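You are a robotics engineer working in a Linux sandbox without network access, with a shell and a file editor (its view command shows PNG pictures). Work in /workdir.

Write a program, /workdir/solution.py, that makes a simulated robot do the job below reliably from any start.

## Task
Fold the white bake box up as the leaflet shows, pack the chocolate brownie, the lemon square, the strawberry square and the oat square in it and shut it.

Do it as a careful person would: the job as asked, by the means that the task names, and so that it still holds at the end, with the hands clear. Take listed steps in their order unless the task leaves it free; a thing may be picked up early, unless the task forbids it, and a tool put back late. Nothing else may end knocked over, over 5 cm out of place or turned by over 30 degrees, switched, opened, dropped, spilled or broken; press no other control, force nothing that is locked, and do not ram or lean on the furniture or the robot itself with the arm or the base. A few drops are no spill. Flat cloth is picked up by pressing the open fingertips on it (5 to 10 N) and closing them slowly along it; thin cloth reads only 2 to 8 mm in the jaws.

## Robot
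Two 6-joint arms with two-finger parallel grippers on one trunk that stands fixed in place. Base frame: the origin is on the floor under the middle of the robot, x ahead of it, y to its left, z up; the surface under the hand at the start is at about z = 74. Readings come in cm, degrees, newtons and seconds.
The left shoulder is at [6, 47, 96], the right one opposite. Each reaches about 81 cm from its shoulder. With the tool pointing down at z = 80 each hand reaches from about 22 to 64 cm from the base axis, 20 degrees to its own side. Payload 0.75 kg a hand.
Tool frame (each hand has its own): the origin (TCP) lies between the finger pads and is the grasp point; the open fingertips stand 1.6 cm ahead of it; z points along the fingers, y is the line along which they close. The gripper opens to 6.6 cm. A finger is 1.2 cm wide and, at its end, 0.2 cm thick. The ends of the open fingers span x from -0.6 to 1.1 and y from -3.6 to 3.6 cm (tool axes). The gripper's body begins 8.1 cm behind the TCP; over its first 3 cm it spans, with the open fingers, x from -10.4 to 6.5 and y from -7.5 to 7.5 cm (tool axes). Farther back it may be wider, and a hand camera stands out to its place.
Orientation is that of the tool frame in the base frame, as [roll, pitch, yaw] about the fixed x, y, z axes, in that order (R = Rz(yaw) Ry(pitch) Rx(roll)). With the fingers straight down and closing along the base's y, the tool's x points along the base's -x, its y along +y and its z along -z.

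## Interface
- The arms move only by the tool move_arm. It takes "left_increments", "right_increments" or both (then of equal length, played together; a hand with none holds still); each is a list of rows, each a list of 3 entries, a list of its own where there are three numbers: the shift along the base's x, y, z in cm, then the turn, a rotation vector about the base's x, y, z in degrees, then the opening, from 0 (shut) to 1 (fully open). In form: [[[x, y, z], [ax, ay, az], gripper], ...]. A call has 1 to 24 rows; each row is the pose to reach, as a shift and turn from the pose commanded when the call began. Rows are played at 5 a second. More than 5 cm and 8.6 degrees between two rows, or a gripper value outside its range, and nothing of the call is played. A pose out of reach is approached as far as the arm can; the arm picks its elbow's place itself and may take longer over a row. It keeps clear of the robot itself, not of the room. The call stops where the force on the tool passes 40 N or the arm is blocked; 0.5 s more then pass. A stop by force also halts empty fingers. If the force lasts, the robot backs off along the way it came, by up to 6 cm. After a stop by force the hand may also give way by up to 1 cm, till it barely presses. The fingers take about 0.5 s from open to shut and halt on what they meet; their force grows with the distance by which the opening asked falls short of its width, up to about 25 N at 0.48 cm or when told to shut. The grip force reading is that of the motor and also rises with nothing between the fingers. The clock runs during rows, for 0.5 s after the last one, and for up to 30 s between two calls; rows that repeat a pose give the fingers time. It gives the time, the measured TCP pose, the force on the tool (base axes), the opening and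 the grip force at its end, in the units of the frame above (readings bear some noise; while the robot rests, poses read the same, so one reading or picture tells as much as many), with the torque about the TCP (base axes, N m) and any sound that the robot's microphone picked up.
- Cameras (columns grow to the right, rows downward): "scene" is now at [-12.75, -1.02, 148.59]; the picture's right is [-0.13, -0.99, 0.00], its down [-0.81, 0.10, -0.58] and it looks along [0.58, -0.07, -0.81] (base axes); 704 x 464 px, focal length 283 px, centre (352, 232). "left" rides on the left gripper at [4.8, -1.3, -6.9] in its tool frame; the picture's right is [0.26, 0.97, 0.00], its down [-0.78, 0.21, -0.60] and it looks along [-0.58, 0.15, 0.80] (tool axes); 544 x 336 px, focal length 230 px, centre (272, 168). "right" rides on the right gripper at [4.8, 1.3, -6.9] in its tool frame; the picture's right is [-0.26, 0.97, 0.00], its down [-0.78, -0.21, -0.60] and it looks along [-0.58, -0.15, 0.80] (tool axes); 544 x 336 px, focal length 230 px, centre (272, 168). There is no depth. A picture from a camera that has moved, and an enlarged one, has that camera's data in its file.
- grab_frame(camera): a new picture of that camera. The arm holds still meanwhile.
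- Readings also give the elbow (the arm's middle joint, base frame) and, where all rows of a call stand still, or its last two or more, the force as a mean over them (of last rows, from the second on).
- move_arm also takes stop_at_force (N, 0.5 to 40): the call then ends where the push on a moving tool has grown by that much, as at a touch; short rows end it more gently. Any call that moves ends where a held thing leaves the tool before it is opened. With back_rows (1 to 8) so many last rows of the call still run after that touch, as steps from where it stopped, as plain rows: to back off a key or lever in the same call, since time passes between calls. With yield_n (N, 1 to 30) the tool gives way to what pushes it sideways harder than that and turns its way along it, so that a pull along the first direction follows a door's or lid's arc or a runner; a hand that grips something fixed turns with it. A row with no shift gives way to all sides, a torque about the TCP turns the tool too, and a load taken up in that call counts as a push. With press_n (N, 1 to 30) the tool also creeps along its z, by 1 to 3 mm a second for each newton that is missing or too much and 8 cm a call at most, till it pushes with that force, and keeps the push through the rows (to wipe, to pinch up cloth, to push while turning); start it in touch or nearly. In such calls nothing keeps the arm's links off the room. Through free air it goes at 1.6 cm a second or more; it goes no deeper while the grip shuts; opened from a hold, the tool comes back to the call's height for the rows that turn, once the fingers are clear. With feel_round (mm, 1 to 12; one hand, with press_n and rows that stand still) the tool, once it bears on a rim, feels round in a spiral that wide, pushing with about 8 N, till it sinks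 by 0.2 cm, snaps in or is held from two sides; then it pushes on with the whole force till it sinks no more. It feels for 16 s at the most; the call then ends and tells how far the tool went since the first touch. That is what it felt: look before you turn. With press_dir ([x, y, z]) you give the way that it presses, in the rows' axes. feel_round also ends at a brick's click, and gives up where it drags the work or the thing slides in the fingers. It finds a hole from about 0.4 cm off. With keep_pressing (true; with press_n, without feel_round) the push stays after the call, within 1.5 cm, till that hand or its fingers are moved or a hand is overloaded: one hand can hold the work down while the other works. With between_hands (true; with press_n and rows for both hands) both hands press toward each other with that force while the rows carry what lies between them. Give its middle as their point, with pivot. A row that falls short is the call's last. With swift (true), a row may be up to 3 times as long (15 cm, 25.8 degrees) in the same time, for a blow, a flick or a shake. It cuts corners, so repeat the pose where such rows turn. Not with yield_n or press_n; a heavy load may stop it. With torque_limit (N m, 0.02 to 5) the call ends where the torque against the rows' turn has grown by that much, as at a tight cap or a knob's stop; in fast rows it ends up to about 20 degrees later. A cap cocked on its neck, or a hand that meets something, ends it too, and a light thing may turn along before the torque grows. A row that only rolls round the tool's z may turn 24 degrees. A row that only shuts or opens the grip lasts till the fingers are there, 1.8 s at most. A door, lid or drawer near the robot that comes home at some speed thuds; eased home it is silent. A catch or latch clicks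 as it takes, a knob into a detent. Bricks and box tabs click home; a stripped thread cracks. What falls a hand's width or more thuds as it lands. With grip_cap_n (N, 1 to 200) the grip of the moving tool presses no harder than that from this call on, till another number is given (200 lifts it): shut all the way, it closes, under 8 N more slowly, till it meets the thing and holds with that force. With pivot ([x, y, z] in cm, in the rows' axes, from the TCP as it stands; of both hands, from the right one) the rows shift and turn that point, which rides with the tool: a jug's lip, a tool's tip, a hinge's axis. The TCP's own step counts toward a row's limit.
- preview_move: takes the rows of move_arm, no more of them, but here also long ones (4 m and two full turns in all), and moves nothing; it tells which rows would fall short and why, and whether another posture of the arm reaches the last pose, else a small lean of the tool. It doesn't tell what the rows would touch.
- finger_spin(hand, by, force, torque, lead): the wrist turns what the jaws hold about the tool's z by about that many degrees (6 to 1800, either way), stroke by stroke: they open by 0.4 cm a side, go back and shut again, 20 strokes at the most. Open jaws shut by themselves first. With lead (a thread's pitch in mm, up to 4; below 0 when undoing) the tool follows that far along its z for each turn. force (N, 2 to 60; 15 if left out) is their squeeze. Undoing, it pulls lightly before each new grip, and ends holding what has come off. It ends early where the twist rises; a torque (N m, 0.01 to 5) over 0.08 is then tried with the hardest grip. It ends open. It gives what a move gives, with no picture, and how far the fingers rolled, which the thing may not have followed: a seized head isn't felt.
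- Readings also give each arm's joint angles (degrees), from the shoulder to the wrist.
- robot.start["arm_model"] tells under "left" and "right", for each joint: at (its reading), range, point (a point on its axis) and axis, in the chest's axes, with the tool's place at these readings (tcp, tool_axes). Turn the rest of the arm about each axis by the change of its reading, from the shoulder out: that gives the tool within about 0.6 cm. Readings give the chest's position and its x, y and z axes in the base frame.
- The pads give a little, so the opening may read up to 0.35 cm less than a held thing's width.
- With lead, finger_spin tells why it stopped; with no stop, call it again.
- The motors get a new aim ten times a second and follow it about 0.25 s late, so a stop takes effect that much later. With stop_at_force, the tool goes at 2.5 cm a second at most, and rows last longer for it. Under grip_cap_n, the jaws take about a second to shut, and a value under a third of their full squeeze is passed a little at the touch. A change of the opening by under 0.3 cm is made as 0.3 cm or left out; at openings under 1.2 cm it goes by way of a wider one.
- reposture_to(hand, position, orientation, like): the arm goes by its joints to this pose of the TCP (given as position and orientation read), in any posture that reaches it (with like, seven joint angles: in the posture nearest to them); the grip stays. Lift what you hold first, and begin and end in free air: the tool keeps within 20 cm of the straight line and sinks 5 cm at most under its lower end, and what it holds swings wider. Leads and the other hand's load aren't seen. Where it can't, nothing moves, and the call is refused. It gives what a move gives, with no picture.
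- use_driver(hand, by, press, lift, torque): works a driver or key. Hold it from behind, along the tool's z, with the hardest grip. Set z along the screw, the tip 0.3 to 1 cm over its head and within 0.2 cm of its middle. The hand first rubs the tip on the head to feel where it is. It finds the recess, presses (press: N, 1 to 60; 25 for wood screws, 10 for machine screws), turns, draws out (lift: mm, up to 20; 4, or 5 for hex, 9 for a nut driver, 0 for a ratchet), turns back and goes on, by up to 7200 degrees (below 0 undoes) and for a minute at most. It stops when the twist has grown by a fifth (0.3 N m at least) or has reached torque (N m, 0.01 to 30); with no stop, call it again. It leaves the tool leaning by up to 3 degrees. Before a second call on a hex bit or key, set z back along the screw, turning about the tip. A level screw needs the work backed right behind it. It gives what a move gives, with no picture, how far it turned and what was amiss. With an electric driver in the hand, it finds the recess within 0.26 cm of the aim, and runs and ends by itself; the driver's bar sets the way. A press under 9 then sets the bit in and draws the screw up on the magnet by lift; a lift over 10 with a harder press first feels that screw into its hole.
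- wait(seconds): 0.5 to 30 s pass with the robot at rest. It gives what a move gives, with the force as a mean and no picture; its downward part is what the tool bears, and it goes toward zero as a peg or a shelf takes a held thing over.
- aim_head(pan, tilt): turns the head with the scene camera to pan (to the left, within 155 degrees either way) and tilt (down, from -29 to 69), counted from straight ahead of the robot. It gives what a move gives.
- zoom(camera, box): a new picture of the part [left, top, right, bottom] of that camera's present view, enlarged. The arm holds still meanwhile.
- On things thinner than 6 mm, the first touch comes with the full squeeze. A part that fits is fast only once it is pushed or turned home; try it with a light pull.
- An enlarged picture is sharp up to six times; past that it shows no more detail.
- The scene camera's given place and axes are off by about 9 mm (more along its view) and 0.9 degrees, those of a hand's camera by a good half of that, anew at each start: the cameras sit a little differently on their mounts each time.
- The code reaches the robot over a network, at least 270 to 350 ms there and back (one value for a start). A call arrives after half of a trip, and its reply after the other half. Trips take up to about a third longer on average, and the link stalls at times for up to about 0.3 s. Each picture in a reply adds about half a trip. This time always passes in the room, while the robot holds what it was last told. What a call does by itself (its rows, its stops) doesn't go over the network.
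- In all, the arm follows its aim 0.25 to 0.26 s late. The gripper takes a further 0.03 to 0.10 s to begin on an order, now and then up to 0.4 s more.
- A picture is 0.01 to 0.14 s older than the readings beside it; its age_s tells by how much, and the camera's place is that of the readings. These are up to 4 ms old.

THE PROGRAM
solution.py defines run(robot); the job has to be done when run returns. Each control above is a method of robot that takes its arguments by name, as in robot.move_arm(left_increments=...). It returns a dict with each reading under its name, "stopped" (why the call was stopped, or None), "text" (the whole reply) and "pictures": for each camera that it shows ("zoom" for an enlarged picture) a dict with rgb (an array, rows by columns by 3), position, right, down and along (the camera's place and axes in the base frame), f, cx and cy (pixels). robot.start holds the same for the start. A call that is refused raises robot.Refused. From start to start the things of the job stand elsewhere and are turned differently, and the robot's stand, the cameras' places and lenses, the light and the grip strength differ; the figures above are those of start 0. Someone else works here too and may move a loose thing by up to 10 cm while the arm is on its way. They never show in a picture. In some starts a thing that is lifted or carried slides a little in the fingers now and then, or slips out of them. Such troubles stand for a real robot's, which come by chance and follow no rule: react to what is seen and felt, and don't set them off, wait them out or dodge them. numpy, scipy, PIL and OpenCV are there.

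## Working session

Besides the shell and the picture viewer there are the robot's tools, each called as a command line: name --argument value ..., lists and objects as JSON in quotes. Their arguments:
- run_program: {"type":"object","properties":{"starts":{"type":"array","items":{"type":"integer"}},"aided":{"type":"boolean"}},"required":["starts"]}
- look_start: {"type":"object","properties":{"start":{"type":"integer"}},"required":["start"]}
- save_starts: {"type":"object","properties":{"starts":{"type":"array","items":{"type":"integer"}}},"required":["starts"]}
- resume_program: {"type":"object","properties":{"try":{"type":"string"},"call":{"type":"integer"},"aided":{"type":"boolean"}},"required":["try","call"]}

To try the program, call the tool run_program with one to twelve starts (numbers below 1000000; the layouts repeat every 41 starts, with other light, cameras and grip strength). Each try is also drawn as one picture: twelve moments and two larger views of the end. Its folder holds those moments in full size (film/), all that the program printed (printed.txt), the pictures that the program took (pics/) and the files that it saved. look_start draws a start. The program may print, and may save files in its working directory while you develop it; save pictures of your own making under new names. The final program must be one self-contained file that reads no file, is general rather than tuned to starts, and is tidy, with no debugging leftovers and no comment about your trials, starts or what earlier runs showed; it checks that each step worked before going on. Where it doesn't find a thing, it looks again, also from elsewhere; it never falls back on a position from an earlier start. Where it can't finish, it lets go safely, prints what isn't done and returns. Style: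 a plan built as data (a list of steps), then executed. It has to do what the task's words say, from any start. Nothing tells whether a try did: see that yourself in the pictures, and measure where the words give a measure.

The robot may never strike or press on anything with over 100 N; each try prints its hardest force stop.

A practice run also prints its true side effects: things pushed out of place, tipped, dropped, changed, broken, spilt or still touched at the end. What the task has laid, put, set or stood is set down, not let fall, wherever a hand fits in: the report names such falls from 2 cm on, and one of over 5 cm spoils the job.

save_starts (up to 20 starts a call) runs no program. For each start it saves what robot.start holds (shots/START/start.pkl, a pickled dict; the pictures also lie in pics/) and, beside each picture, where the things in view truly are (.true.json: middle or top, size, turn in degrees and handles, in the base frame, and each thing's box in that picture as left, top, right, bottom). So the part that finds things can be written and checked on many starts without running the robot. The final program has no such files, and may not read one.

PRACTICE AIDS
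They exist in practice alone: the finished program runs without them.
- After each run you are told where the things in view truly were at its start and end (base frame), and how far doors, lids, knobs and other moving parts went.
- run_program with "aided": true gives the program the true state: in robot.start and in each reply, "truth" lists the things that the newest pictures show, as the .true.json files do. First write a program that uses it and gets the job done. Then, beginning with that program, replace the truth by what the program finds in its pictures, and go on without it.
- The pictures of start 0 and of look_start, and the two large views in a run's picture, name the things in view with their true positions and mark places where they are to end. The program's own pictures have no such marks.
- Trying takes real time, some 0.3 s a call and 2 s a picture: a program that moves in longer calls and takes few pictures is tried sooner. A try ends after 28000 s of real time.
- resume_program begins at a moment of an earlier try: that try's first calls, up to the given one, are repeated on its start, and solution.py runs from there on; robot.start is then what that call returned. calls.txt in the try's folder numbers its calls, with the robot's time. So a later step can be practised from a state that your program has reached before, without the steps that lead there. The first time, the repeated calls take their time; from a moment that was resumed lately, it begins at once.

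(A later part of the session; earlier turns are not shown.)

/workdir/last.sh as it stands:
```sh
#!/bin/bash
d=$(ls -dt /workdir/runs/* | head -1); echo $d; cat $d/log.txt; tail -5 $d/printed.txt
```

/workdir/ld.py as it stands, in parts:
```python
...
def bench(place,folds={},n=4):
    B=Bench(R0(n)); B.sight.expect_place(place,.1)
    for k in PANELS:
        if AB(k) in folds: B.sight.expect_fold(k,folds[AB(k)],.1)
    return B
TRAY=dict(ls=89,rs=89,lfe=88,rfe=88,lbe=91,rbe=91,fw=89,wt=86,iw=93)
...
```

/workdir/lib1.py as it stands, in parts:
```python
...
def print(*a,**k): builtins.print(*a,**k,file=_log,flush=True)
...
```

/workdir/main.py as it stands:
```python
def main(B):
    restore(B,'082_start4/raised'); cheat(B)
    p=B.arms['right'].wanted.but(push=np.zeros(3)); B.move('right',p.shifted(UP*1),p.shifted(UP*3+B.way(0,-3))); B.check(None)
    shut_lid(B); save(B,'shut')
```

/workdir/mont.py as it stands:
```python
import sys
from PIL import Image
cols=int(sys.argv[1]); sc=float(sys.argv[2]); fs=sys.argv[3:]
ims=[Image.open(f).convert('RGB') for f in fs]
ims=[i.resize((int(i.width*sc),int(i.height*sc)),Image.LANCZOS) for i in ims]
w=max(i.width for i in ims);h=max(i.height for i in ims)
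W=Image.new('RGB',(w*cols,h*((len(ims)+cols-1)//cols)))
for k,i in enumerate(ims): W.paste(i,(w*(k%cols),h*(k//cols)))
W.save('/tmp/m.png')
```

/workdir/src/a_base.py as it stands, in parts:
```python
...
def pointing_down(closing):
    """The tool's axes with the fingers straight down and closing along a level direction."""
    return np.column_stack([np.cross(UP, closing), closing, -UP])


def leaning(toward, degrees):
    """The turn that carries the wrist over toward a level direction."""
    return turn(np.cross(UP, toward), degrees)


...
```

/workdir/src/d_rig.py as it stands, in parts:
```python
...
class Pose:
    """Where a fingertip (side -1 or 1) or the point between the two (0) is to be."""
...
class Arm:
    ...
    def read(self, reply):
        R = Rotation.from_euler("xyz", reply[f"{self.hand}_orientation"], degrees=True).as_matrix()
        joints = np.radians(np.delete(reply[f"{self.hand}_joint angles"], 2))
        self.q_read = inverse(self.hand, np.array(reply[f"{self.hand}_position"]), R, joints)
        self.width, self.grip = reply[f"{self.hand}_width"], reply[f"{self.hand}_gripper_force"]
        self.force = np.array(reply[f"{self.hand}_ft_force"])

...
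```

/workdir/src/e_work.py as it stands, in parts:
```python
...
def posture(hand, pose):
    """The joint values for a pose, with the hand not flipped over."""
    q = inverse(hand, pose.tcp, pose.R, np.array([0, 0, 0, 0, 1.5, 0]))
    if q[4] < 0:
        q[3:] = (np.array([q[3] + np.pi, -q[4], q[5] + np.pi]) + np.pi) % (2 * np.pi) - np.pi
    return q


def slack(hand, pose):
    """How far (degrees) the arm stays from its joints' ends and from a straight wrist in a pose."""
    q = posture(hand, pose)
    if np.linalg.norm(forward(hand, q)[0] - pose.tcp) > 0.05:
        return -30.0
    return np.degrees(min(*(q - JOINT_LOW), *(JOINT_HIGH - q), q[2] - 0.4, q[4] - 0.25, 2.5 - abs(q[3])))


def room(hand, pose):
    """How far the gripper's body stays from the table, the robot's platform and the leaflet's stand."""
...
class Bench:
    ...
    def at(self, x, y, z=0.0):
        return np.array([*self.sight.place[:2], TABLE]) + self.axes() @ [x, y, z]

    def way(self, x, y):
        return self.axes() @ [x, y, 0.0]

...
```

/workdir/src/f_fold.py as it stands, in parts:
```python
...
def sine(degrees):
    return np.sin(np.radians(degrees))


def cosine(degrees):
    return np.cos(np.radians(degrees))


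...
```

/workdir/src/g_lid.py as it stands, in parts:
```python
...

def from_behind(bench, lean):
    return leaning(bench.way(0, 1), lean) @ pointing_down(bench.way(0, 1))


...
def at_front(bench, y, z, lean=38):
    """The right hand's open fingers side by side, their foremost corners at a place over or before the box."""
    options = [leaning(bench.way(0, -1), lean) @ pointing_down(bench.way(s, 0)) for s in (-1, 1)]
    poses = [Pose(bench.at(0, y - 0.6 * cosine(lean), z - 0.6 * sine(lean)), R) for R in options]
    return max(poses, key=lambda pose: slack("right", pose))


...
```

View /workdir/runs/083_start4/film.png

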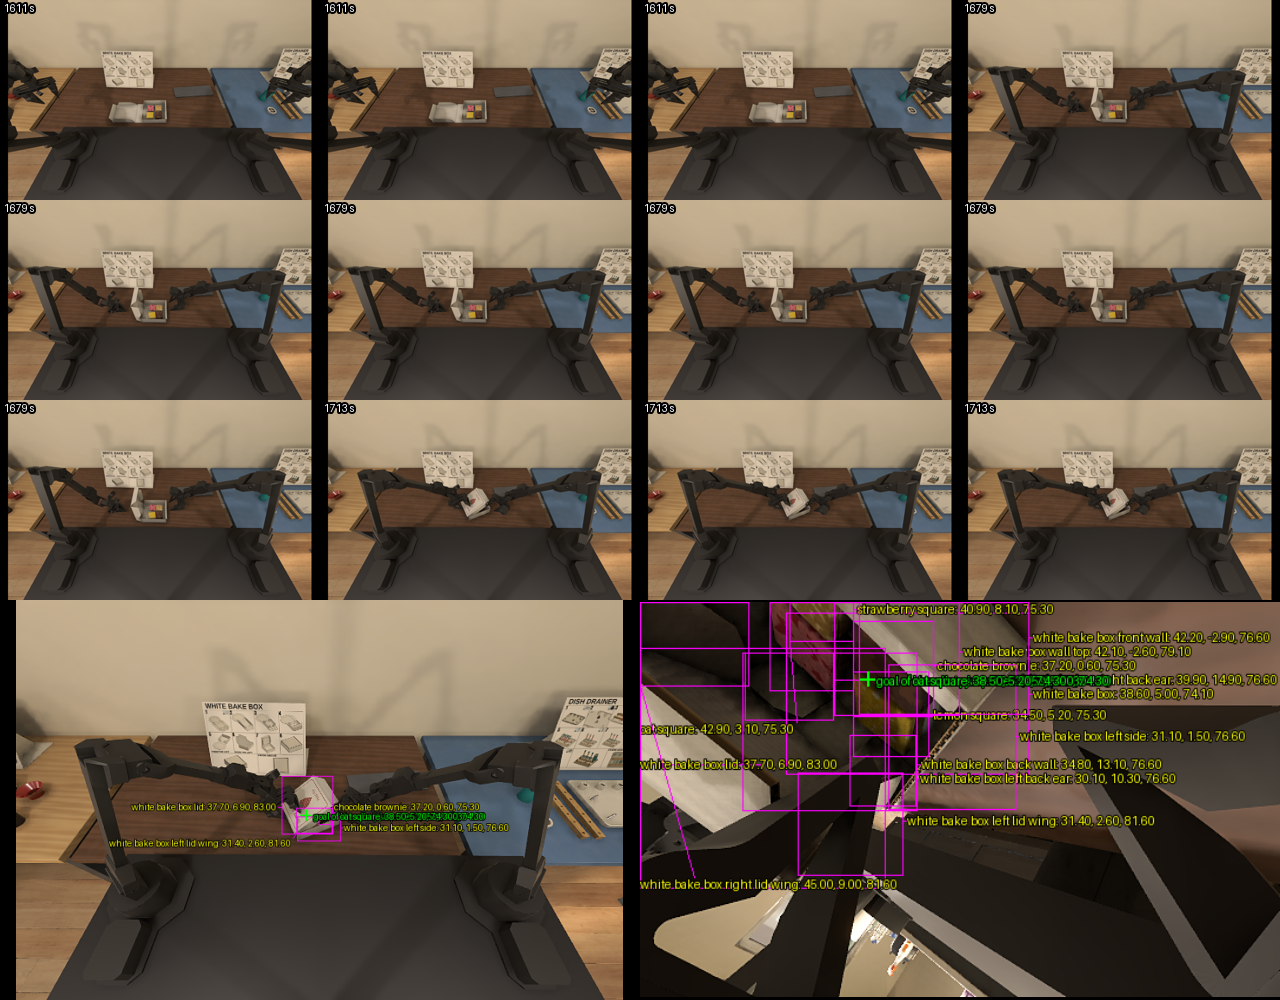

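```bash
cd /workdir; cat src/d_rig.py; cat src/dev.py
```

```text
# --------------------------------------------------------------------------
# Moving the arms
# --------------------------------------------------------------------------

STIFFNESS = np.array([155, 286, 450, 68, 76, 40])        # of the joints, N m per radian
FRICTION = np.array([0.13, 0.45, 0.42, 0.15, 0.2, 0.12])  # how far they lag, degrees


@dataclass
class Pose:
    """Where a fingertip (side -1 or 1) or the point between the two (0) is to be."""
    tip: np.ndarray
    R: np.ndarray
    gap: float = FULL_GAP   # the opening that is asked for
    side: int = 0
    width: float = None     # the opening to expect, where the fingers meet something
    push: np.ndarray = field(default_factory=lambda: np.zeros(3))

    @property
    def opening(self):
        return self.gap if self.width is None else self.width

    @property
    def tcp(self):
        return self.tip - self.R @ fingertip(self.side, self.opening)

    def but(self, **changes):
        return replace(self, **changes)

    def shifted(self, by):
        return replace(self, tip=self.tip + by)

    def toward(self, goal, share):
        """The pose that share of the way to the goal; the goal's fingertip goes straight."""
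        def blend(a, b):
            return a + (b - a) * share

        start = self.tcp + self.R @ fingertip(goal.side, self.opening)
        gap = blend(self.gap, goal.gap) if self.gap and goal.gap else goal.gap
        return Pose(blend(start, goal.tip), rotation(rotation_vector(goal.R @ self.R.T) * share) @ self.R, gap,
                    goal.side, blend(self.opening, goal.opening), blend(self.push, goal.push))


class Arm:
    """One arm's readings and commands. Commands lead the wanted pose by what the joints lag and sag."""

    def __init__(self, hand, sight, reply):
        self.hand, self.sight = hand, sight
        self.direction, self.extra, self.trim = np.zeros(6), np.zeros(6), np.zeros((2, 6))
        self.read(reply)
        self.anchor(FULL_GAP)

    def read(self, reply):
        R = Rotation.from_euler("xyz", reply[f"{self.hand}_orientation"], degrees=True).as_matrix()
        joints = np.radians(np.delete(reply[f"{self.hand}_joint angles"], 2))
        self.q_read = inverse(self.hand, np.array(reply[f"{self.hand}_position"]), R, joints)
        self.width, self.grip = reply[f"{self.hand}_width"], reply[f"{self.hand}_gripper_force"]
        self.force = np.array(reply[f"{self.hand}_ft_force"])

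    @property
    def q(self):
        return self.q_read + self.sight.offsets(self.hand)

    def now(self, side=0):
        tcp, R = forward(self.hand, self.q)
        return Pose(tcp + R @ fingertip(side, self.width), R, self.width, side)

    def anchor(self, gap):
        """Start anew from where the arm stands, when its last command is not known."""
        self.wanted, self.q_wanted, self.adrift = self.now().but(gap=gap, width=self.width), self.q, True
        self.command = forward(self.hand, self.q_read)

    def command_for(self, pose):
        """The TCP pose to command next in order to come to a pose."""
        q = inverse(self.hand, pose.tcp, pose.R, self.q_wanted)
        reversal = 0.005 if pose.push.any() else 0.0005
        direction = np.clip(self.direction + (q - self.q_wanted) / reversal, -1, 1)
        self.direction, self.extra = direction, self.extra * (direction * self.direction > 0)
        self.wanted, self.q_wanted = pose, q
        weight, (_, _, axes, points) = gravity_torques(self.hand, q), chain(self.hand, q)
        load = np.cross(axes, (pose.tip - points) / 100) @ pose.push
        lag = np.radians(FRICTION + [0, 0.09 * abs(weight - load)[1], 0, 0, 0, 0]) + self.trim[0]
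        lag *= np.interp(np.linalg.norm(pose.push), [0, 12], [1, 0.35])
        lead = lag * self.direction + self.trim[1] + self.extra + (load - weight) / STIFFNESS
        lead[1] += np.radians(0.075 * (weight[1] - 5.6))
        return forward(self.hand, q - self.sight.offsets(self.hand) + lead)

    def learn(self, q_before):
        """After a move through free air, correct the lead by a part of what was missed."""
        moved = abs(self.q - q_before) > np.radians(1.0)
        self.trim += 0.15 * moved * np.clip(self.q_wanted - self.q, -0.01, 0.01) * [self.direction, np.ones(6)]

    def make_up(self):
        """Let the next command make up for what the joints have missed."""
        missed = self.q_wanted - self.q
        self.extra = (self.extra + missed) * (missed * self.direction > 0)
        self.q_wanted = self.q

    def side_force(self):
        """The force across the fingers, told from how far the wrist is bent out of its command."""
        q, (tcp, R, axes, points) = self.q_read, chain(self.hand, self.q)
        bent = inverse(self.hand, *self.command, q) - q - np.radians(FRICTION) * self.direction - self.trim[1]
        torques = STIFFNESS * bent + gravity_torques(self.hand, self.q)
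        levers = np.cross(axes, (tcp + R @ fingertip(0, 0) - points) / 100)
        return -np.linalg.solve([levers[3], levers[4], R[:, 2]], [torques[3], torques[4], 0])


class Rig:
    """The robot's controls, in true coordinates."""

    def __init__(self, robot):
        self.robot, self.sight, self.reply = robot, Sight(), robot.start
        self.arms = {hand: Arm(hand, self.sight, robot.start) for hand in SIDE}

    def take(self, reply):
        self.reply = reply
        for arm in self.arms.values():
            arm.read(reply)
        return reply

    def shot(self, hand=None):
        camera = hand or "scene"
        return Shot(self.robot.grab_frame(camera=camera)["pictures"][camera], hand, self.arms)

    def close_up(self, overview, points):
        """An enlarged scene picture that shows these points."""
        R, p = self.sight.camera(overview)
        uv, size = overview.pixels((points - p) @ R), np.array(overview.grey.shape[::-1])
        half = size * min(0.5, max(((uv.max(0) - uv.min(0)) / 2 + 6) / size))
        middle = np.clip((uv.max(0) + uv.min(0)) / 2, half, size - half)
        reply = self.robot.zoom(camera="scene", box=[*(middle - half), *(middle + half)])
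        return Shot(reply["pictures"]["zoom"], None, self.arms)

    def command_anew(self, arm, p, R):
        angles = Rotation.from_matrix(R).as_euler("xyz", degrees=True)
        self.take(self.robot.reposture_to(hand=arm.hand, position=list(p), orientation=list(angles),
                                          like=self.reply[f"{arm.hand}_joint angles"]))
        arm.command, arm.adrift = (p, R), False

    def settle(self, hand):
        """Make an arm's commanded pose known again. It has to be in free air."""
        arm = self.arms[hand]
        if arm.adrift:
            arm.anchor(arm.wanted.gap)
            self.command_anew(arm, *arm.command)

    def move(self, paths, step=2.5, spin=6.0, jaw=3.0, hold=1, free=False, **options):
        """Take one or both hands through lists of poses.

        A row shifts by at most step, turns by at most spin and changes the opening by at most jaw.
        """
        arms = [self.arms[hand] for hand in paths]
        before, rows = [arm.q for arm in arms], [[(*arm.command, None) for arm in arms]]
        for goals in zip(*paths.values()):
            starts = [arm.wanted for arm in arms]
            count = max(max(np.linalg.norm(a.tcp - b.tcp) / step, angle_between(a.R, b.R) / spin,
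                            abs(a.opening - b.opening) / jaw, np.linalg.norm(a.push - b.push) / 8, 0.1)
                        for a, b in zip(starts, goals))
            for share in np.linspace(0, 1, int(np.ceil(count)) + 1)[1:]:
                poses = [a.toward(b, share) for a, b in zip(starts, goals)]
                rows += self.split(rows[-1], [(*arm.command_for(pose), pose.gap) for arm, pose in zip(arms, poses)])
            for arm, goal in zip(arms, goals):
                arm.wanted = goal
        rows = rows[1:] + rows[-1:] * hold
        while rows:
            rows = self.play(arms, rows[:24], options) + rows[24:]
        if free:
            for arm, q in zip(arms, before):
                arm.learn(q)

    @staticmethod
    def split(last, row):
        """Rows that lead on to the given one within the limits of a row."""
        count = int(np.ceil(max(max(np.linalg.norm(b[0] - a[0]) / 4.9, angle_between(a[1], b[1]) / 8.4, 0.1)
                                for a, b in zip(last, row))))
        return [[(a[0] + (b[0] - a[0]) * u, rotation(rotation_vector(b[1] @ a[1].T) * u) @ a[1], b[2])
                 for a, b in zip(last, row)] for u in np.linspace(0, 1, count + 1)[1:]]

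    def play(self, arms, rows, options):
        """Play rows. Where the call ends only because the fingers lost touch of a thing, give back the rest."""
        increments = {}
        for arm, own in zip(arms, zip(*rows)):
            p0, R0 = arm.command
            increments[f"{arm.hand}_increments"] = [
                [list(p - p0), list(np.degrees(rotation_vector(R @ R0.T))), float(np.clip(gap / FULL_GAP, 0, 1))]
                for p, R, gap in own]
            arm.command = own[-1][:2]
        reply = self.take(self.robot.move_arm(**increments, **options))
        let_loose = re.search(r"row (\d+)[^\n]*held thing left", reply["text"])
        if let_loose:
            rest = rows[min(int(let_loose[1]), len(rows)) - 1:]
            for arm, (p, R, _) in zip(arms, rest[0]):
                self.command_anew(arm, p, R)
            return rest
        if reply["stopped"] or "as far as" in reply["text"]:
            for arm, (_, _, gap) in zip(arms, rows[-1]):
                arm.anchor(gap)
            raise Trouble(f"a move ended early ({reply['stopped'] or 'out of reach'})")
        return []

import pickle, builtins, os
np.set_printoptions(precision=2,suppress=True,linewidth=170)
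_log=open('log.txt','w')
def log(*a,**k): builtins.print(*a,**k,file=_log,flush=True)
class Spy:
    def __init__(s,robot,n=0): s.r=robot; s.n=n; s.start=robot.start; s.Refused=robot.Refused; s.truth={}; s.note(robot.start)
    def note(s,r):
        for t in r.get('truth',[]): s.truth[t['name'].replace('white bake box','').strip() or 'box']=t
    def __getattr__(s,k):
        def f(**a):
            r=getattr(s.r,k)(**a); s.n+=k!='preview_move'; s.note(r)
            ex=[l for l in r['text'].split('\n') if not l.startswith(('time','left_','right_','chest','head','left joints','right joints'))]
            ex=[l for l in ex if not l.startswith('stops so far')]
            if ex and k not in('grab_frame','zoom'): log('  !!',s.n,' '.join(ex)[:200])
            return r
        return f
AB=lambda k:''.join(w[0] for w in k.split()) if k!='lid' else k
def tangles(B): return {k:t['now'] for k,t in B.rig.robot.truth.items() if 'now' in t}
def state(B,tag='',h=None):
    T=B.rig.robot.truth; b=T.get('box'); s=''
    if h:
        a=B.arms[h]; n=a.now(a.wanted.side); RB=B.axes()
        f=lambda v,p:','.join('%.*f'%(p,x) for x in v); s='tip %s e %s w%.2f g%.0f F%s'%(f((n.tip-B.at(0,0))@RB,1),f((n.tcp-a.wanted.tcp)@RB,1),a.width,a.grip,f(np.array(B.rig.reply[h+'_ft_force'])@RB,0))
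    if b: s+=' box %s%s'%(','.join('%.1f'%x for x in np.r_[b['centre'][:2],b['yaw']]-B.sight.place),' z%.1f t%d'%(b['centre'][2],b['tilt']) if b['tilt'] or b['centre'][2]>74.25 else '')
    now={AB(k):round(v) for k,v in tangles(B).items()}; old=getattr(B,'_old',{}); B._old=now
    log(B.rig.robot.n,tag,s,' '.join('%s=%d'%(k,v) for k,v in now.items() if v!=old.get(k,0)))
def cheat(B,place=False):
    if MOCK: return
    for k,v in tangles(B).items(): B.sight.expect_fold(k,v,.3)
def save(B,name):
    r=B.rig.robot; B.rig.robot=None; rep=B.rig.reply; B.rig.reply={k:v for k,v in rep.items() if k!='pictures'}
    D=dict(B={k:v for k,v in vars(B).items() if k not in('rig','sight','arms','overview','last_shot') and not callable(v)},sight=vars(B.sight),arms={h:{k:(vars(v) if k=='wanted' else v) for k,v in vars(a).items() if k!='sight'} for h,a in B.arms.items()},overview=vars(B.overview),n=r.n,truth=r.truth)
    pickle.dump(D,open(name+'.pkl','wb')); B.rig.robot=r; log('SAVED',name,'call',r.n)
def jt(B,h):
    a=B.arms[h]; tcp,R,ax,pt=chain(h,a.q_read); r=B.rig.reply
    return -(np.cross(ax,(tcp-pt)/100)@r[h+'_ft_force']+ax@r[h+'_torque'])
def restore(B,path):
    D=pickle.load(open('/workdir/runs/'+path+'.pkl','rb')); vars(B).update(D['B']); vars(B.sight).update(D['sight'])
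    for h,a in D['arms'].items(): 
        if a['trim'].shape[0]==3: t=a['trim']; a['trim']=np.array([t[2]-t[0],t[2]+t[0]])/2; a['direction']=a['direction']*1.
        a.pop('side_force',0); a.setdefault('extra',np.zeros(6)); vars(B.arms[h]).update(a); B.arms[h].wanted=Pose(**a['wanted'])
    B.overview=Shot.__new__(Shot); vars(B.overview).update(D['overview']); B.rig.robot.n=D['n']; B.rig.robot.truth={**D['truth'],**B.rig.robot.truth}
def observe(B,tip,toward,lean=35,h='right'):
    R=leaning(-toward,lean)@pointing_down(np.cross(UP,toward)*1.0)
    if (R[:,0]@toward)>0: R=leaning(-toward,lean)@pointing_down(-np.cross(UP,toward))
    B.travel(h,Pose(np.array(tip,float),R),14)
def peek(B,name,target,size=5,h='right'):
    L=vars(Spy).get('L') or {}; Spy.L=L
    if h and h not in L: L[h]=B.rig.shot(h)
    lens=L[h] if h else B.overview
    if h: lens.arms={k:(a.q_read,a.width) for k,a in B.arms.items()}
    R,p=B.sight.camera(lens); s=(target-p)@R; uv=lens.pixels(s); W,H=lens.grey.shape[::-1]; hw=min(W/2,size*lens.f/s[2]); half=np.array([hw,hw*H/W]); uv=np.clip(uv,half,[W,H]-half)
    im=B.rig.robot.zoom(camera=h or 'scene',box=[*(uv-half),*(uv+half)])['pictures']['zoom']['rgb'].copy()
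    cv2.putText(im,name,(4,22),0,.8,(0,255,0),2); B._pk=getattr(B,'_pk',0)+1; cv2.imwrite('pk%02d.png'%B._pk,im[...,::-1])
def keep(B,tag,h=None):
    shot=B.rig.shot(h) if h else B.rig.close_up(B.overview,B.corners())
    os.makedirs('keep',exist_ok=True)
    pickle.dump(dict(shot={k:v for k,v in vars(shot).items() if k not in('grey','blocked')},x=B.sight.x,P=B.sight.P,truth=B.rig.robot.truth),open('keep/%03d_%s_%s.pkl'%(B.rig.robot.n,tag,h),'wb'))
def sync(B,s=.7): cheat(B); B.sight.expect_place(B.sight.place,s)
def run(robot):
    B=Bench(Spy(robot))
    try: main(B)
    except Exception:
        import traceback; log(' | '.join(l.strip()[-90:] for l in traceback.format_exc().split('\n') if 'File' in l or not l.startswith(' '))[-500:])
        if os.getcwd()=='/tmp/mock': raise
        state(B,'crash')
JR=[]
_play=Rig.play
def _p(s,arms,rows,o):
    try: return _play(s,arms,rows,o)
    finally:
        for a in arms:
            tcp,R,ax,pt=chain(a.hand,a.q_read); r=s.reply; h=a.hand
            JR.append(dict(n=s.robot.n,h=h,q=a.q_read,qc=inverse(h,*a.command,a.q_read),t=-(np.cross(ax,(tcp-pt)/100)@r[h+'_ft_force']+ax@r[h+'_torque']),d=a.direction,push=a.wanted.push,g=gravity_torques(h,a.q),trim=a.trim.copy()))
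        pickle.dump(JR,open('jr.pkl','wb'))
Rig.play=_p
MOCK=os.getcwd()=='/tmp/mock'
def _check(B,h):
    if MOCK: return
    shot=B.rig.shot(h); os.makedirs('keep',exist_ok=True)
    pickle.dump(dict(shot={k:v for k,v in vars(shot).items() if k not in('grey','blocked')},x=B.sight.x.copy(),P=B.sight.P.copy(),truth=dict(B.rig.robot.truth)),open('keep/%03d_%s.pkl'%(B.rig.robot.n,h),'wb'))
    cheat(B); b=B.rig.robot.truth.get('box')
    if b and hasattr(B,'gauge'): B.sight.expect_place(np.r_[b['centre'][:2],b['yaw']]+B.gauge,.15)
    else: B.sight.expect_place(B.sight.place,.6)
Bench.check=_check
def gauge(B):
    b=B.rig.robot.truth.get('box'); B.gauge=(B.sight.place-np.r_[b['centre'][:2],b['yaw']])*[1,1,0] if b else np.zeros(3)

def crease(B,h,name,ep,edge,target,tries=7,goal=None):
    for k in range(tries):
        stroke(B,h,name,ep,np.array([*edge,0.]),goal or (target+7)/.59,-3)
        B.check(h); a=lever_for(B,name,ep,np.array([*edge,0.])).start; state(B,' rest %.0f'%a)
        if os.getcwd()=='/tmp/mock': break
        if a>target-4: break
    else: raise Trouble('crease '+name)
```

View /workdir/runs/083_start4/pk06.png

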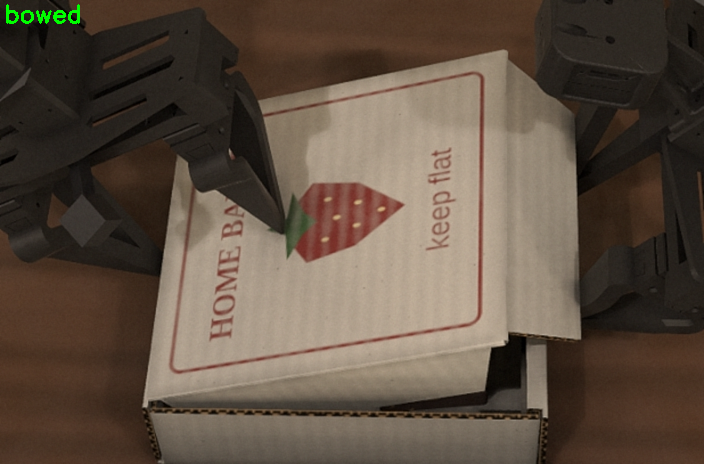

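```bash
cd /workdir; cat src/e_work.py; tail -22 runs/083_start4/calls.txt | cut -c1-160
```

```text
# --------------------------------------------------------------------------
# The bench
# --------------------------------------------------------------------------

PLATFORM_FRONT, PLATFORM_TOP = 16.5, 83.3
LEAFLET_FOOT, LEAFLET_SIDE = 52.0, 2.0
REST = {hand: Pose(np.array([24.0, 58.0 * s, 101.0]), pointing_down(heading(90 + 32 * s)), FULL_GAP)
        for hand, s in SIDE.items()}


def posture(hand, pose):
    """The joint values for a pose, with the hand not flipped over."""
    q = inverse(hand, pose.tcp, pose.R, np.array([0, 0, 0, 0, 1.5, 0]))
    if q[4] < 0:
        q[3:] = (np.array([q[3] + np.pi, -q[4], q[5] + np.pi]) + np.pi) % (2 * np.pi) - np.pi
    return q


def slack(hand, pose):
    """How far (degrees) the arm stays from its joints' ends and from a straight wrist in a pose."""
    q = posture(hand, pose)
    if np.linalg.norm(forward(hand, q)[0] - pose.tcp) > 0.05:
        return -30.0
    return np.degrees(min(*(q - JOINT_LOW), *(JOINT_HIGH - q), q[2] - 0.4, q[4] - 0.25, 2.5 - abs(q[3])))


def room(hand, pose):
    """How far the gripper's body stays from the table, the robot's platform and the leaflet's stand."""
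    balls = hand_spheres(hand, pose.opening)
    x, y, z = (balls[:, :3] @ pose.R.T + pose.tcp).T
    platform = np.maximum(x - PLATFORM_FRONT, z - PLATFORM_TOP) - 2
    leaflet = np.maximum(LEAFLET_SIDE - y, 0.85 * (LEAFLET_FOOT - x) + 0.5 * (z - TABLE))
    return (np.min([z - TABLE, platform, leaflet], 0) - balls[:, 3]).min()


class Bench:
    def __init__(self, robot):
        self.rig = Rig(robot)
        self.sight, self.arms = self.rig.sight, self.rig.arms
        self.overview = None

    # ---- the box's frame

    def axes(self):
        return about_z(np.radians(self.sight.place[2]))

    def at(self, x, y, z=0.0):
        return np.array([*self.sight.place[:2], TABLE]) + self.axes() @ [x, y, z]

    def way(self, x, y):
        return self.axes() @ [x, y, 0.0]

    def on(self, name, point, folds={}):
        """A point of a panel (given on the flat blank) and the panel's axes, as it stands or with other folds."""
        angles = [folds.get(other, self.sight.fold(other)) for other in PANELS]
        R, t = (part[NUMBER[name]] for part in panel_frames(angles))
        return self.at(*(R @ point + t)), self.axes() @ R

    def corners(self):
        return np.array([self.at(*(R @ [*corner, 0] + t)) for panel, R, t in
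                         zip(PANELS.values(), *panel_frames(self.sight.folds)) for corner in panel.hull])

    def clearance(self, hand, pose, but=(), fingers=False):
        """How far the gripper's body, or the whole gripper, stays from the box, leaving some panels aside."""
        balls = hand_spheres(hand, pose.opening)
        for s in (-1, 1) if fingers else ():
            balls = np.vstack([balls, np.insert(finger_edges(s)[20:] + fingertip(s, pose.opening), 3, 0, axis=1)])
        middles, gaps = (balls[:, :3] @ pose.R.T + pose.tcp - self.at(0, 0)) @ self.axes(), []
        for (name, panel), R, t in zip(PANELS.items(), *panel_frames(self.sight.folds)):
            if not set(lineage(name)) & set(but):
                local = (middles - t) @ R
                gaps.append(np.hypot(np.maximum(panel.beyond(local), 0), local[:, 2]) - balls[:, 3])
        return np.min(gaps) - CARD / 2

    # ---- moving

    def move(self, hand, *poses, **options):
        self.rig.move({hand: poses}, **options)

    def home_in(self, hand, within=0.2):
        """Bring a hand that bears little or no load closer to where it was sent."""
        arm = self.arms[hand]
        for _ in range(3):
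            if np.linalg.norm(arm.now().tcp - arm.wanted.tcp) > within:
                arm.make_up()
                self.move(hand, arm.wanted)

    def travel(self, hand, goal, height=None):
        """Go up, over by the joints and down to a pose."""
        arm, height = self.arms[hand], height or self.corners()[:, 2].max() - TABLE + 3
        start, arm.extra = arm.wanted.but(push=np.zeros(3)), np.zeros(6)
        top = max(TABLE + height, min(start.tip[2], goal.tip[2]))
        start, over = (pose.shifted(UP * max(0.0, top - pose.tip[2])) for pose in (start, goal))
        if arm.adrift:
            self.move(hand, start)
            self.rig.settle(hand)
        a, b = inverse(hand, start.tcp, start.R, arm.q_wanted), posture(hand, over)
        path = []
        for share in np.linspace(0, 1, int(np.degrees(abs(b - a).max()) / 6) + 2):
            tcp, R = forward(hand, a + (b - a) * share)
            tip = tcp + R @ fingertip(0, 0)
            tip[2] = max(tip[2], min(top, start.tip[2], over.tip[2]))
            path.append(Pose(tip, R, goal.gap if share > 0.3 else start.gap))
        self.move(hand, *path, goal, step=4.5, spin=8.0, hold=2, free=True)

    # ---- looking

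    def look(self, hand=None):
        shot = self.rig.shot(hand) if hand else self.rig.close_up(self.overview, self.corners())
        self.last_shot = shot
        return self.sight.see(shot)

    def find_box(self):
        self.rig.take(self.rig.robot.aim_head(pan=0, tilt=52))
        for hand in SIDE:
            self.travel(hand, REST[hand], 24)
        self.overview = self.rig.shot()
        self.sight.search(self.overview)
        if not self.look():
            raise Trouble("the box was not found")

    def viewpoints(self, hand, count):
        """Varied poses from which a hand's camera sees much of the blank's outline."""
        lens = Shot(self.rig.robot.start["pictures"][hand], hand, {h: Arm(h, self.sight, self.rig.robot.start) for h in SIDE})
        edges = np.array([self.at(*point) for point in EDGE_POINT])
        random, poses = np.random.default_rng(1), []
        for _ in range(4000):
            R = leaning(heading(random.uniform(0, 360)), random.uniform(0, 35)) @ pointing_down(heading(random.uniform(0, 360)))
            pose = Pose(np.array([random.uniform(24, 48), random.uniform(-25, 55), TABLE + random.uniform(7, 17)]), R)
            seen = ((edges - pose.tcp) @ R - lens.p) @ lens.R
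            uv = lens.pixels(seen)
            shown = (uv > 10).all(1) & (uv < [534, 115]).all(1) & (seen[:, 2] < 40)
            if shown.sum() < 110 or slack(hand, pose) < 6:
                continue
            balls = arm_spheres(hand, posture(hand, pose), FULL_GAP)
            if (balls[:, 0] + balls[:, 3]).max() < 54 and (balls[:21, 0] - balls[:21, 3]).min() > PLATFORM_FRONT + 2:
                poses.append(pose)
        joints = np.array([posture(hand, pose) for pose in poses]) * [3, 2, 2, 1.5, 1.5, 1]
        chosen = [0]
        while len(chosen) < min(count, len(poses)):
            chosen.append(np.argmax(np.linalg.norm(joints[:, None] - joints[chosen], axis=2).min(1)))
        return [poses[k] for k in sorted(chosen, key=lambda k: joints[k, 5])]

    def calibrate(self):
        """Learn the arms' and cameras' errors from views of the flat blank."""
        shots, fresh = [self.last_shot], Sight()
        fresh.expect_place(self.sight.place, 2.0)
        for hand in SIDE:
            for pose in self.viewpoints(hand, 10):
                self.travel(hand, pose, 12)
                if self.look(hand):
                    shots.append(self.last_shot)
            self.travel(hand, REST[hand], 24)
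        self.sight.x, self.sight.P, _ = fresh.refine(shots, self.sight.x)

    # ---- sliding the box

    def slide(self, hand, goal, spot, force=18):
        """Press both fingertips on a spot of the box and take it to a place (x, y, yaw).

        The box only turns with the fingers while it slides, so a short way is made longer by a detour.
        """
        start = self.sight.place
        spare = max(0.0, abs(goal[2] - start[2]) / 1.5 - np.linalg.norm((goal - start)[:2])) / 2
        places = [start, (start + goal) / 2 + [0, spare, 0], goal]

        def pose_at(place):
            box = about_z(np.radians(place[2]))
            return Pose(np.array([*place[:2], TABLE]) + box @ [*spot, CARD], pointing_down(-box[:, 0]))

        poses = [pose_at(place) for place in places]
        self.travel(hand, poses[0].shifted(UP * 3))
        self.move(hand, poses[0].shifted(UP * 0.3), poses[0].but(push=-force * UP), step=1.2)
        path = []
        for a, b in zip(poses, poses[1:]):
            push = force * (0.45 * unit(b.tip - a.tip) - UP)
            path += [a.but(push=push), b.but(push=push)]
        self.move(hand, *path, poses[-1].but(push=-force * UP), step=1.5, spin=3, hold=2)
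        state(self, 'slid', hand)
        self.move(hand, poses[-1].shifted(UP * 0.5), poses[-1].shifted(UP * 8))
        self.sight.expect_place(goal, 1.0)
752 1671.5 s zoom
753 1673.2 s move_arm
754 1675.7 s move_arm
755 1676.1 s zoom
756 1678.5 s move_arm
757 1678.9 s grab_frame
758 1681.2 s move_arm
759 1683.2 s move_arm
760 1685.1 s move_arm
761 1687.3 s move_arm
762 1688.6 s move_arm
763 1690.2 s move_arm
764 1691.5 s move_arm
765 1694.0 s move_arm
766 1695.1 s move_arm
767 1696.4 s move_arm
768 1698.1 s move_arm
769 1699.6 s move_arm
770 1700.0 s zoom
771 1706.0 s move_arm
772 1711.7 s move_arm
773 1713.1 s move_arm
```

```bash
cd /workdir; python3 - <<'E'
import re
s=open('src/g_lid.py').read()
s=s.replace('''    options = [leaning(bench.way(0, -1), lean) @ pointing_down(bench.way(s, 0)) for s in (-1, 1)]
    poses = [Pose(bench.at(0, y - 0.6 * cosine(lean), z - 0.6 * sine(lean)), R) for R in options]
    return max(poses, key=lambda pose: slack("right", pose))
''','''    R = leaning(bench.way(0, -1), lean) @ pointing_down(bench.way(FRONT_ROLL, 0))
    return Pose(bench.at(0, y - 0.6 * cosine(lean), z - 0.6 * sine(lean)), R)
''').replace('def from_behind(','FRONT_ROLL = 1\n\n\ndef from_behind(',1)
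open('src/g_lid.py','w').write(s)
E
cat ld.py; cat mk.sh; cat util.py roll.py; cat > /tmp/t.py <<'E'
import sys; sys.path.insert(0,'/workdir')
from ld import *
import ld
for place in [(33.2,5.4,0),(32,12,0),(35,14.5,0),(32,17,0)]:
  B=bench(place,TRAY)
  for s in (-1,1):
    out=[]
    for y,z in ((-8.8,4.2),(-11.5,7.7),(-6.5,6)):
      R = leaning(B.way(0, -1), 38) @ pointing_down(B.way(s, 0))
      p=Pose(B.at(0,y,z),R); out.append((round(slack('right',p)),round(room('right',p),1),np.degrees(posture('right',p)).round()))
    print(place,s,R[:,0].round(1),out[0],out[2][:2])
E
cat util.py main.py > exp.py; ./mk.sh; python3 /tmp/t.py
```

```text
import pickle,sys,types,numpy as np,os
os.makedirs('/tmp/mock',exist_ok=True); src=open('/workdir/solution.py').read(); os.chdir('/tmp/mock')
M=types.ModuleType('sol'); sys.modules['sol']=M; exec(compile(src,'/workdir/solution.py','exec'),M.__dict__)
globals().update({k:v for k,v in vars(M).items() if not k.startswith('__')})
class R0:
    def __init__(s,n=4): s.start=pickle.load(open(f'/workdir/shots/{n}/start.pkl','rb'))
def bench(place,folds={},n=4):
    B=Bench(R0(n)); B.sight.expect_place(place,.1)
    for k in PANELS:
        if AB(k) in folds: B.sight.expect_fold(k,folds[AB(k)],.1)
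    return B
TRAY=dict(ls=89,rs=89,lfe=88,rfe=88,lbe=91,rbe=91,fw=89,wt=86,iw=93)
import json,glob
def things(n):
    T=json.load(open(glob.glob(f'/workdir/shots/{n}/pics/*scene.true.json')[0])); T=T if isinstance(T,list) else T['things']
    return {t['name']:t for t in T}
def kept(f):
    D=pickle.load(open(f,'rb')); d=D['shot']; s=Shot.__new__(Shot); vars(s).update(d)
    g=cv2.GaussianBlur(s.rgb.astype(np.float32).mean(2),(0,0),.8); s.grey=g/np.float32(np.percentile(g,95)); s.blocked=np.zeros(g.shape,np.uint8)
    S=Sight(); S.x,S.P=D['x'].copy(),D['P'].copy(); return s,S,D['truth']
#!/bin/bash
cd /workdir; cat src/[a-z]_*.py src/dev.py ${1:-exp.py} > solution.py; python3 -m py_compile solution.py
def again(B,h,*p,**k):
    for i in range(3):
        try: return B.move(h,*p,**k)
        except Trouble as e:
            if 'held thing' not in str(e): raise
def bring(B,goal):
    for k in range(3):
        B.slide('left',np.array(goal,float),(0,11.4),24); B.check(None); state(B,'place %s'%B.sight.place)
        if abs(B.sight.place[2]-goal[2])<4 and np.linalg.norm(B.sight.place[:2]-goal[:2])<1.5: break
def rolling(B,lean,outer,inner=None,gap=FULL_GAP,x=-1.5,tilt=12):
    """outer=(y,z) of the outer tip from the front crease."""
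    R=leaning(B.way(-1,0),tilt)@leaning(B.way(0,-1),lean)@pointing_down(B.way(0,1))
    return Pose(B.at(x,-8.65+outer[0],outer[1]),R,gap,-1)
def roll_poses(B):
    fw=B.sight.fold('front wall'); out={}
    def face(a,r,off=0): return (-r*cosine(a)-(CARD/2+off)*sine(a),CARD/2+r*sine(a)-(CARD/2+off)*cosine(a))
    out['before']=[rolling(B,30,face(fw-3,4.0,1.2))]
    out['raise']=[rolling(B,30,face(a,4.0,.2*cosine(a))) for a in np.linspace(fw,89,6)]
    for tot,wt,lean,r in ((178,6,30,3.7),(195,7,28,3.7),(212,9,22,3.9),(226,12,12,4.3)):
        p,ax=B.on('inner wall',np.array([0,-14.25-r,-CARD/2]),{'front wall':89,'wall top':wt,'inner wall':tot-89-wt})
        _,y,z=(p-B.at(0,-8.65))@B.axes(); w=(y+.35)/cosine(lean)
        out[tot]=[rolling(B,lean,(-.35,z-w*sine(lean)),gap=w)]
    out['down']=[rolling(B,0,(-.35,1.0),gap=w-.2)]
    return out
def presser(B,spot):
    right=B.arms['right'].wanted; poses=[]
    for lean in (20,30,40):
        for t in range(30,121,15):
            for r in range(0,360,45):
                poses.append(Pose(spot,leaning(heading(t),lean)@pointing_down(heading(r)),0.))
    merit=lambda p:min(slack('left',p)/3,hands_apart({'left':p,'right':right}),hands_apart({'left':p.shifted(-p.R[:,2]*5),'right':right}))
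    best=max(poses,key=merit); log('presser',merit(best),best.R[:,2],best.R[:,0]); return best
def roll(B):
    h='right'; arm=B.arms[h]; P=roll_poses(B)
    hold=holding_pose(B,'left',B.at(0,1),[p[-1] for p in P.values()])
    hold_down(B,'left',hold,18)
    B.travel(h,P['before'][0].shifted(UP*6+B.way(0,-2))); B.check(h); P=roll_poses(B)
    B.move(h,P['before'][0],hold=2); B.home_in(h,.25)
    for k,p in P.items():
        B.move(h,*p,step=.6,jaw=.4,spin=3,hold=2,grip_cap_n=15); state(B,str(k),h)
    save(B,'down')
    last=p[-1]
    for g in (2.4,1.6):
        B.move(h,last.but(gap=g),jaw=.3,hold=2,grip_cap_n=15); state(B,'gap',h)
    last=last.but(gap=0,width=1.0).shifted(B.way(0,.15))
    B.move(h,last,hold=5,grip_cap_n=12); state(B,'squeezed 12',h); peek(B,'sq',B.at(0,-8,3),9,None)
    B.move(h,last,hold=5,grip_cap_n=200); state(B,'squeezed',h)
    B.move(h,last.but(gap=1.3,width=None),hold=3,grip_cap_n=200); state(B,'eased',h)
    pose=B.arms['left'].wanted.but(push=np.zeros(3)); B.move('left',pose.shifted(UP*.6),pose.shifted(UP*9+B.way(0,4)))
    save(B,'eased')
    pr=presser(B,B.at(6,-8.2,5.6)); L='left'
    B.travel(L,pr.shifted(-pr.R[:,2]*12)); B.move(L,pr.shifted(-pr.R[:,2]*2+UP*.7),pr.shifted(UP*.7),hold=2); B.home_in(L); state(B,'over',L); peek(B,'over',B.at(0,-8,3),9,None)
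    for f in (5,10,15,20,27):
        B.move(L,pr.shifted(-UP*.3).but(push=-f*UP),hold=3); state(B,'press %d'%f,L)
    peek(B,'pr',B.at(0,-8,3),9,None)
    B.move(L,pr.shifted(UP*1),pr.shifted(-pr.R[:,2]*8),hold=2); state(B,'off',L)
    B.move(h,last.but(gap=5,width=None).shifted(B.way(0,-1.5)),hold=2); state(B,'open',h); peek(B,'op',B.at(0,-8,3),9,None)
    save(B,'rolled')
(33.2, 5.4, 0) -1 [ 0.  -0.8 -0.6] (12, np.float64(6.6), array([  48.,   33.,  106.,   68.,   26., -100.])) (13, np.float64(6.8))
(33.2, 5.4, 0) 1 [0.  0.8 0.6] (12, np.float64(5.7), array([ 48.,  33., 107.,  69.,  26.,  78.])) (13, np.float64(6.8))
(32, 12, 0) -1 [ 0.  -0.8 -0.6] (11, np.float64(5.6), array([ 55.,  39.,  94.,  56.,  25., -83.])) (13, np.float64(5.6))
(32, 12, 0) 1 [0.  0.8 0.6] (10, np.float64(5.6), array([55., 38., 95., 58., 25., 95.])) (12, np.float64(5.6))
(35, 14.5, 0) -1 [ 0.  -0.8 -0.6] (15, np.float64(6.6), array([ 54.,  44.,  83.,  48.,  29., -74.])) (18, np.float64(8.4))
(35, 14.5, 0) 1 [0.  0.8 0.6] (15, np.float64(5.7), array([ 54.,  44.,  84.,  49.,  29., 105.])) (17, np.float64(7.5))
(32, 17, 0) -1 [ 0.  -0.8 -0.6] (13, np.float64(5.6), array([ 58.,  45.,  82.,  45.,  27., -68.])) (16, np.float64(5.6))
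(32, 17, 0) 1 [0.  0.8 0.6] (12, np.float64(5.6), array([ 58.,  45.,  83.,  46.,  27., 111.])) (16, np.float64(5.6))
```

```bash
cd /workdir; python3 mock.py 4 2>&1 | tail -1
```

```text
mock ok; limit rows 0 [] []
```

resume_program --try "082_start4" --call 755 --aided true

```text
start 4: the program ran to its end; ended at 1806 s after 38 calls; force stops 0; side effects: none; picture: runs/084_start4/film.png
truly, at the start (base frame, cm): white bake box middle [34.0, 7.1, 74.1], turned -34.0 degrees; chocolate brownie middle [54.0, -15.1, 76.2], turned -172.0 degrees; white bake box inside top [34.1, 7.2, 74.3], turned -34.0 degrees; lemon square middle [55.6, -23.2, 76.2], turned -179.0 degrees; strawberry square middle [55.6, -31.4, 76.2], turned -173.0 degrees; oat square middle [57.1, -39.5, 76.2], turned -177.0 degrees; slate board middle [55.6, -27.3, 74.6], turned -175.0 degrees; white bake box front wall middle [27.7, -2.1, 74.1], turned to -0.0 degrees (shut 90.0, open 0.0); white bake box wall top middle [26.1, -4.4, 74.1], turned to -0.0 degrees (shut 90.0, open 0.0); white bake box left side middle [25.3, 13.1, 74.1], turned to 0.0 degrees (shut 90.0, open 0.0); white bake box right front ear middle [36.4, -8.2, 74.1], turned to -0.0 degrees (shut 90.0, open 0.0); white bake box inner wall middle [24.6, -6.7, 74.1], turned to 0.0 degrees (shut 90.0, open 0.0); white bake box right side middle [42.8, 1.1, 74.1], turned to 0.0 degrees (shut 90.0, open 0.0); white bake box back wall middle [40.3, 16.2, 74.1], turned to -0.0 degrees (shut 90.0, open 0.0); white bake box left back ear middle [31.6, 22.2, 74.1], turned to 0.0 degrees (shut 90.0, open 0.0); white bake box right back ear middle [49.0, 10.2, 74.1], turned to 0.0 degrees (shut 90.0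, open 0.0)
truly, at the end (base frame, cm): white bake box middle [34.7, 4.8, 74.1], turned -1.0 degrees; chocolate brownie middle [31.6, 1.4, 75.3], turned 95.0 degrees; white bake box inside top [34.7, 5.0, 74.3], turned -1.0 degrees; lemon square middle [31.3, 6.7, 75.3], turned -81.0 degrees; strawberry square middle [38.2, 6.5, 75.3], turned -98.0 degrees; oat square middle [37.8, 1.3, 75.3], turned -6.0 degrees; cutlery cup middle [47.7, -83.0, 79.0], turned -90.0 degrees
truly, parts that move: white bake box front wall turns from 90 (shut) to 0 (open) degrees: -0 at the start, -0 to 90.5 on the way, 89.4 at the end; white bake box wall top turns from 90 (shut) to 0 (open) degrees: -0 at the start, -0 to 86.2 on the way, 85.7 at the end; white bake box left side turns from 90 (shut) to 0 (open) degrees: 0 at the start, 0 to 89.1 on the way, 89.1 at the end; white bake box right front ear turns from 90 (shut) to 0 (open) degrees: -0 at the start, -0 to -0 on the way, -0 at the end; white bake box inner wall turns from 90 (shut) to 0 (open) degrees: 0 at the start, 0 to 93.4 on the way, 93.4 at the end; white bake box right side turns from 90 (shut) to 0 (open) degrees: 0 at the start, 0 to 89.1 on the way, 89.1 at the end; white bake box back wall turns from 90 (shut) to 0 (open) degrees: -0 at the start, -0 to 90.5 on the way, 85.9 at the end; white bake box left back ear turns from 90 (shut) to 0 (open) degrees: 0 at the start, 0 to 92.7 on the way, 89.3 at the end
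```

```bash
cd /workdir; ./last.sh | cut -c1-150 | sed 's/ w0.00 g2[0-9]//' | head -60; python3 mont.py 2 .8 $(ls -d runs/* | tail -1)/pk*.png
```

```text
/workdir/runs/084_start4
760 stop tip 0.0,-9.4,3.9 e 0.0,-0.1,0.1 w6.56 g0 F-2,-4,2 box 0.5,0.3,0.0 fw=89 lfe=90
764 push tip -0.3,11.6,2.0 e -0.3,0.2,-0.3 F1,-0,1 box 0.4,0.5,1.0 bw=46 lid=49
765 push tip -0.3,10.0,3.3 e -0.3,0.0,-0.1 F-2,3,2 box 0.4,0.4,1.0 fw=90 bw=75
766 open tip -0.1,9.9,3.5 e -0.1,-0.1,0.1 w6.60 g0 F3,1,-4 box 0.4,0.4,0.0 bw=76 lbe=89 rbe=88 lid=57
767 open tip -0.3,9.4,3.6 e -0.3,0.0,0.0 w6.60 g1 F-1,4,-3 box 0.4,0.4,0.0 bw=84 rbe=89
768 open tip -0.2,8.9,3.7 e -0.2,0.1,0.1 w6.60 g1 F-1,5,-1 box 0.4,0.3,0.0 bw=90 lbe=90 rbe=90
769 bow tip -0.2,8.9,3.6 e -0.2,0.1,-0.1 w6.60 g1 F-1,5,-2 box 0.4,0.3,0.0 lid=60
770 bow tip -0.2,8.9,3.6 e -0.2,0.1,-0.1 w6.60 g1 F-0,6,-3 box 0.5,0.3,0.0 lid=70
772 off tip 0.1,-11.8,7.5 e 0.1,0.2,0.1 w6.56 g0 F1,1,-3 box 0.5,-0.1,0.0 fw=89 bw=89
SAVED bowed call 772
773 tuck tip -0.1,-10.0,7.3 e -0.1,-0.0,0.2 w6.56 g0 F-2,-5,0 box 0.5,-0.2,0.0 lf=65
774 tuck tip -0.0,-8.8,6.5 e -0.0,-0.1,0.2 w6.56 g0 F-2,-6,0 box 0.5,-0.3,0.0 lf=88 lid=69
775 tuck tip -0.0,-7.2,6.1 e -0.0,-0.1,0.1 w6.56 g0 F-2,-5,2 box 0.5,-0.3,0.0 bw=88 lf=110
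777 bow tip 0.0,8.3,4.4 e -0.0,-0.5,0.8 w6.56 g0 F-6,6,8 box 0.6,-0.5,0.0 bw=90 lf=115 lid=68
778 in tip 0.3,8.1,4.7 e 0.2,-0.7,1.1 w6.56 g0 F-5,6,11 box 0.8,-0.9,0.0 lf=105 lid=71
779 over tip 0.1,-7.5,8.5 e 0.1,-0.7,-0.6 w6.56 g0 F-4,-12,-2 box 1.0,-1.6,0.0 bw=85 lbe=89 rbe=89 lf=140 lid=73 rlw=95
SAVED in call 780
781 press tip 0.3,-7.1,5.7 e 0.3,-0.1,0.1 w6.56 g0 F0,-1,0 box 1.1,-1.1,1.0 bw=86 lf=131 lid=78
782 press tip 0.2,-7.2,5.4 e 0.2,-0.2,-0.2 w6.56 g0 F1,0,0 box 1.1,-1.1,1.0 lf=128
783 press tip -0.1,-7.6,4.6 e -0.1,-0.6,-1.0 w6.56 g0 F0,-2,1 box 1.0,-1.1,0.0 lf=119 lid=79
784 left off tip 0.0,10.9,6.8 e 0.0,0.0,0.2 w6.56 g0 F2,-3,-2 box 1.0,-1.1,0.0 lf=117 lid=78
788 free  box 1.1,-0.3,0.0 lf=76 lid=54
790 later  box 0.5,0.2,0.0 
792 later  box 0.5,0.2,0.0 
SAVED shut call 793
```

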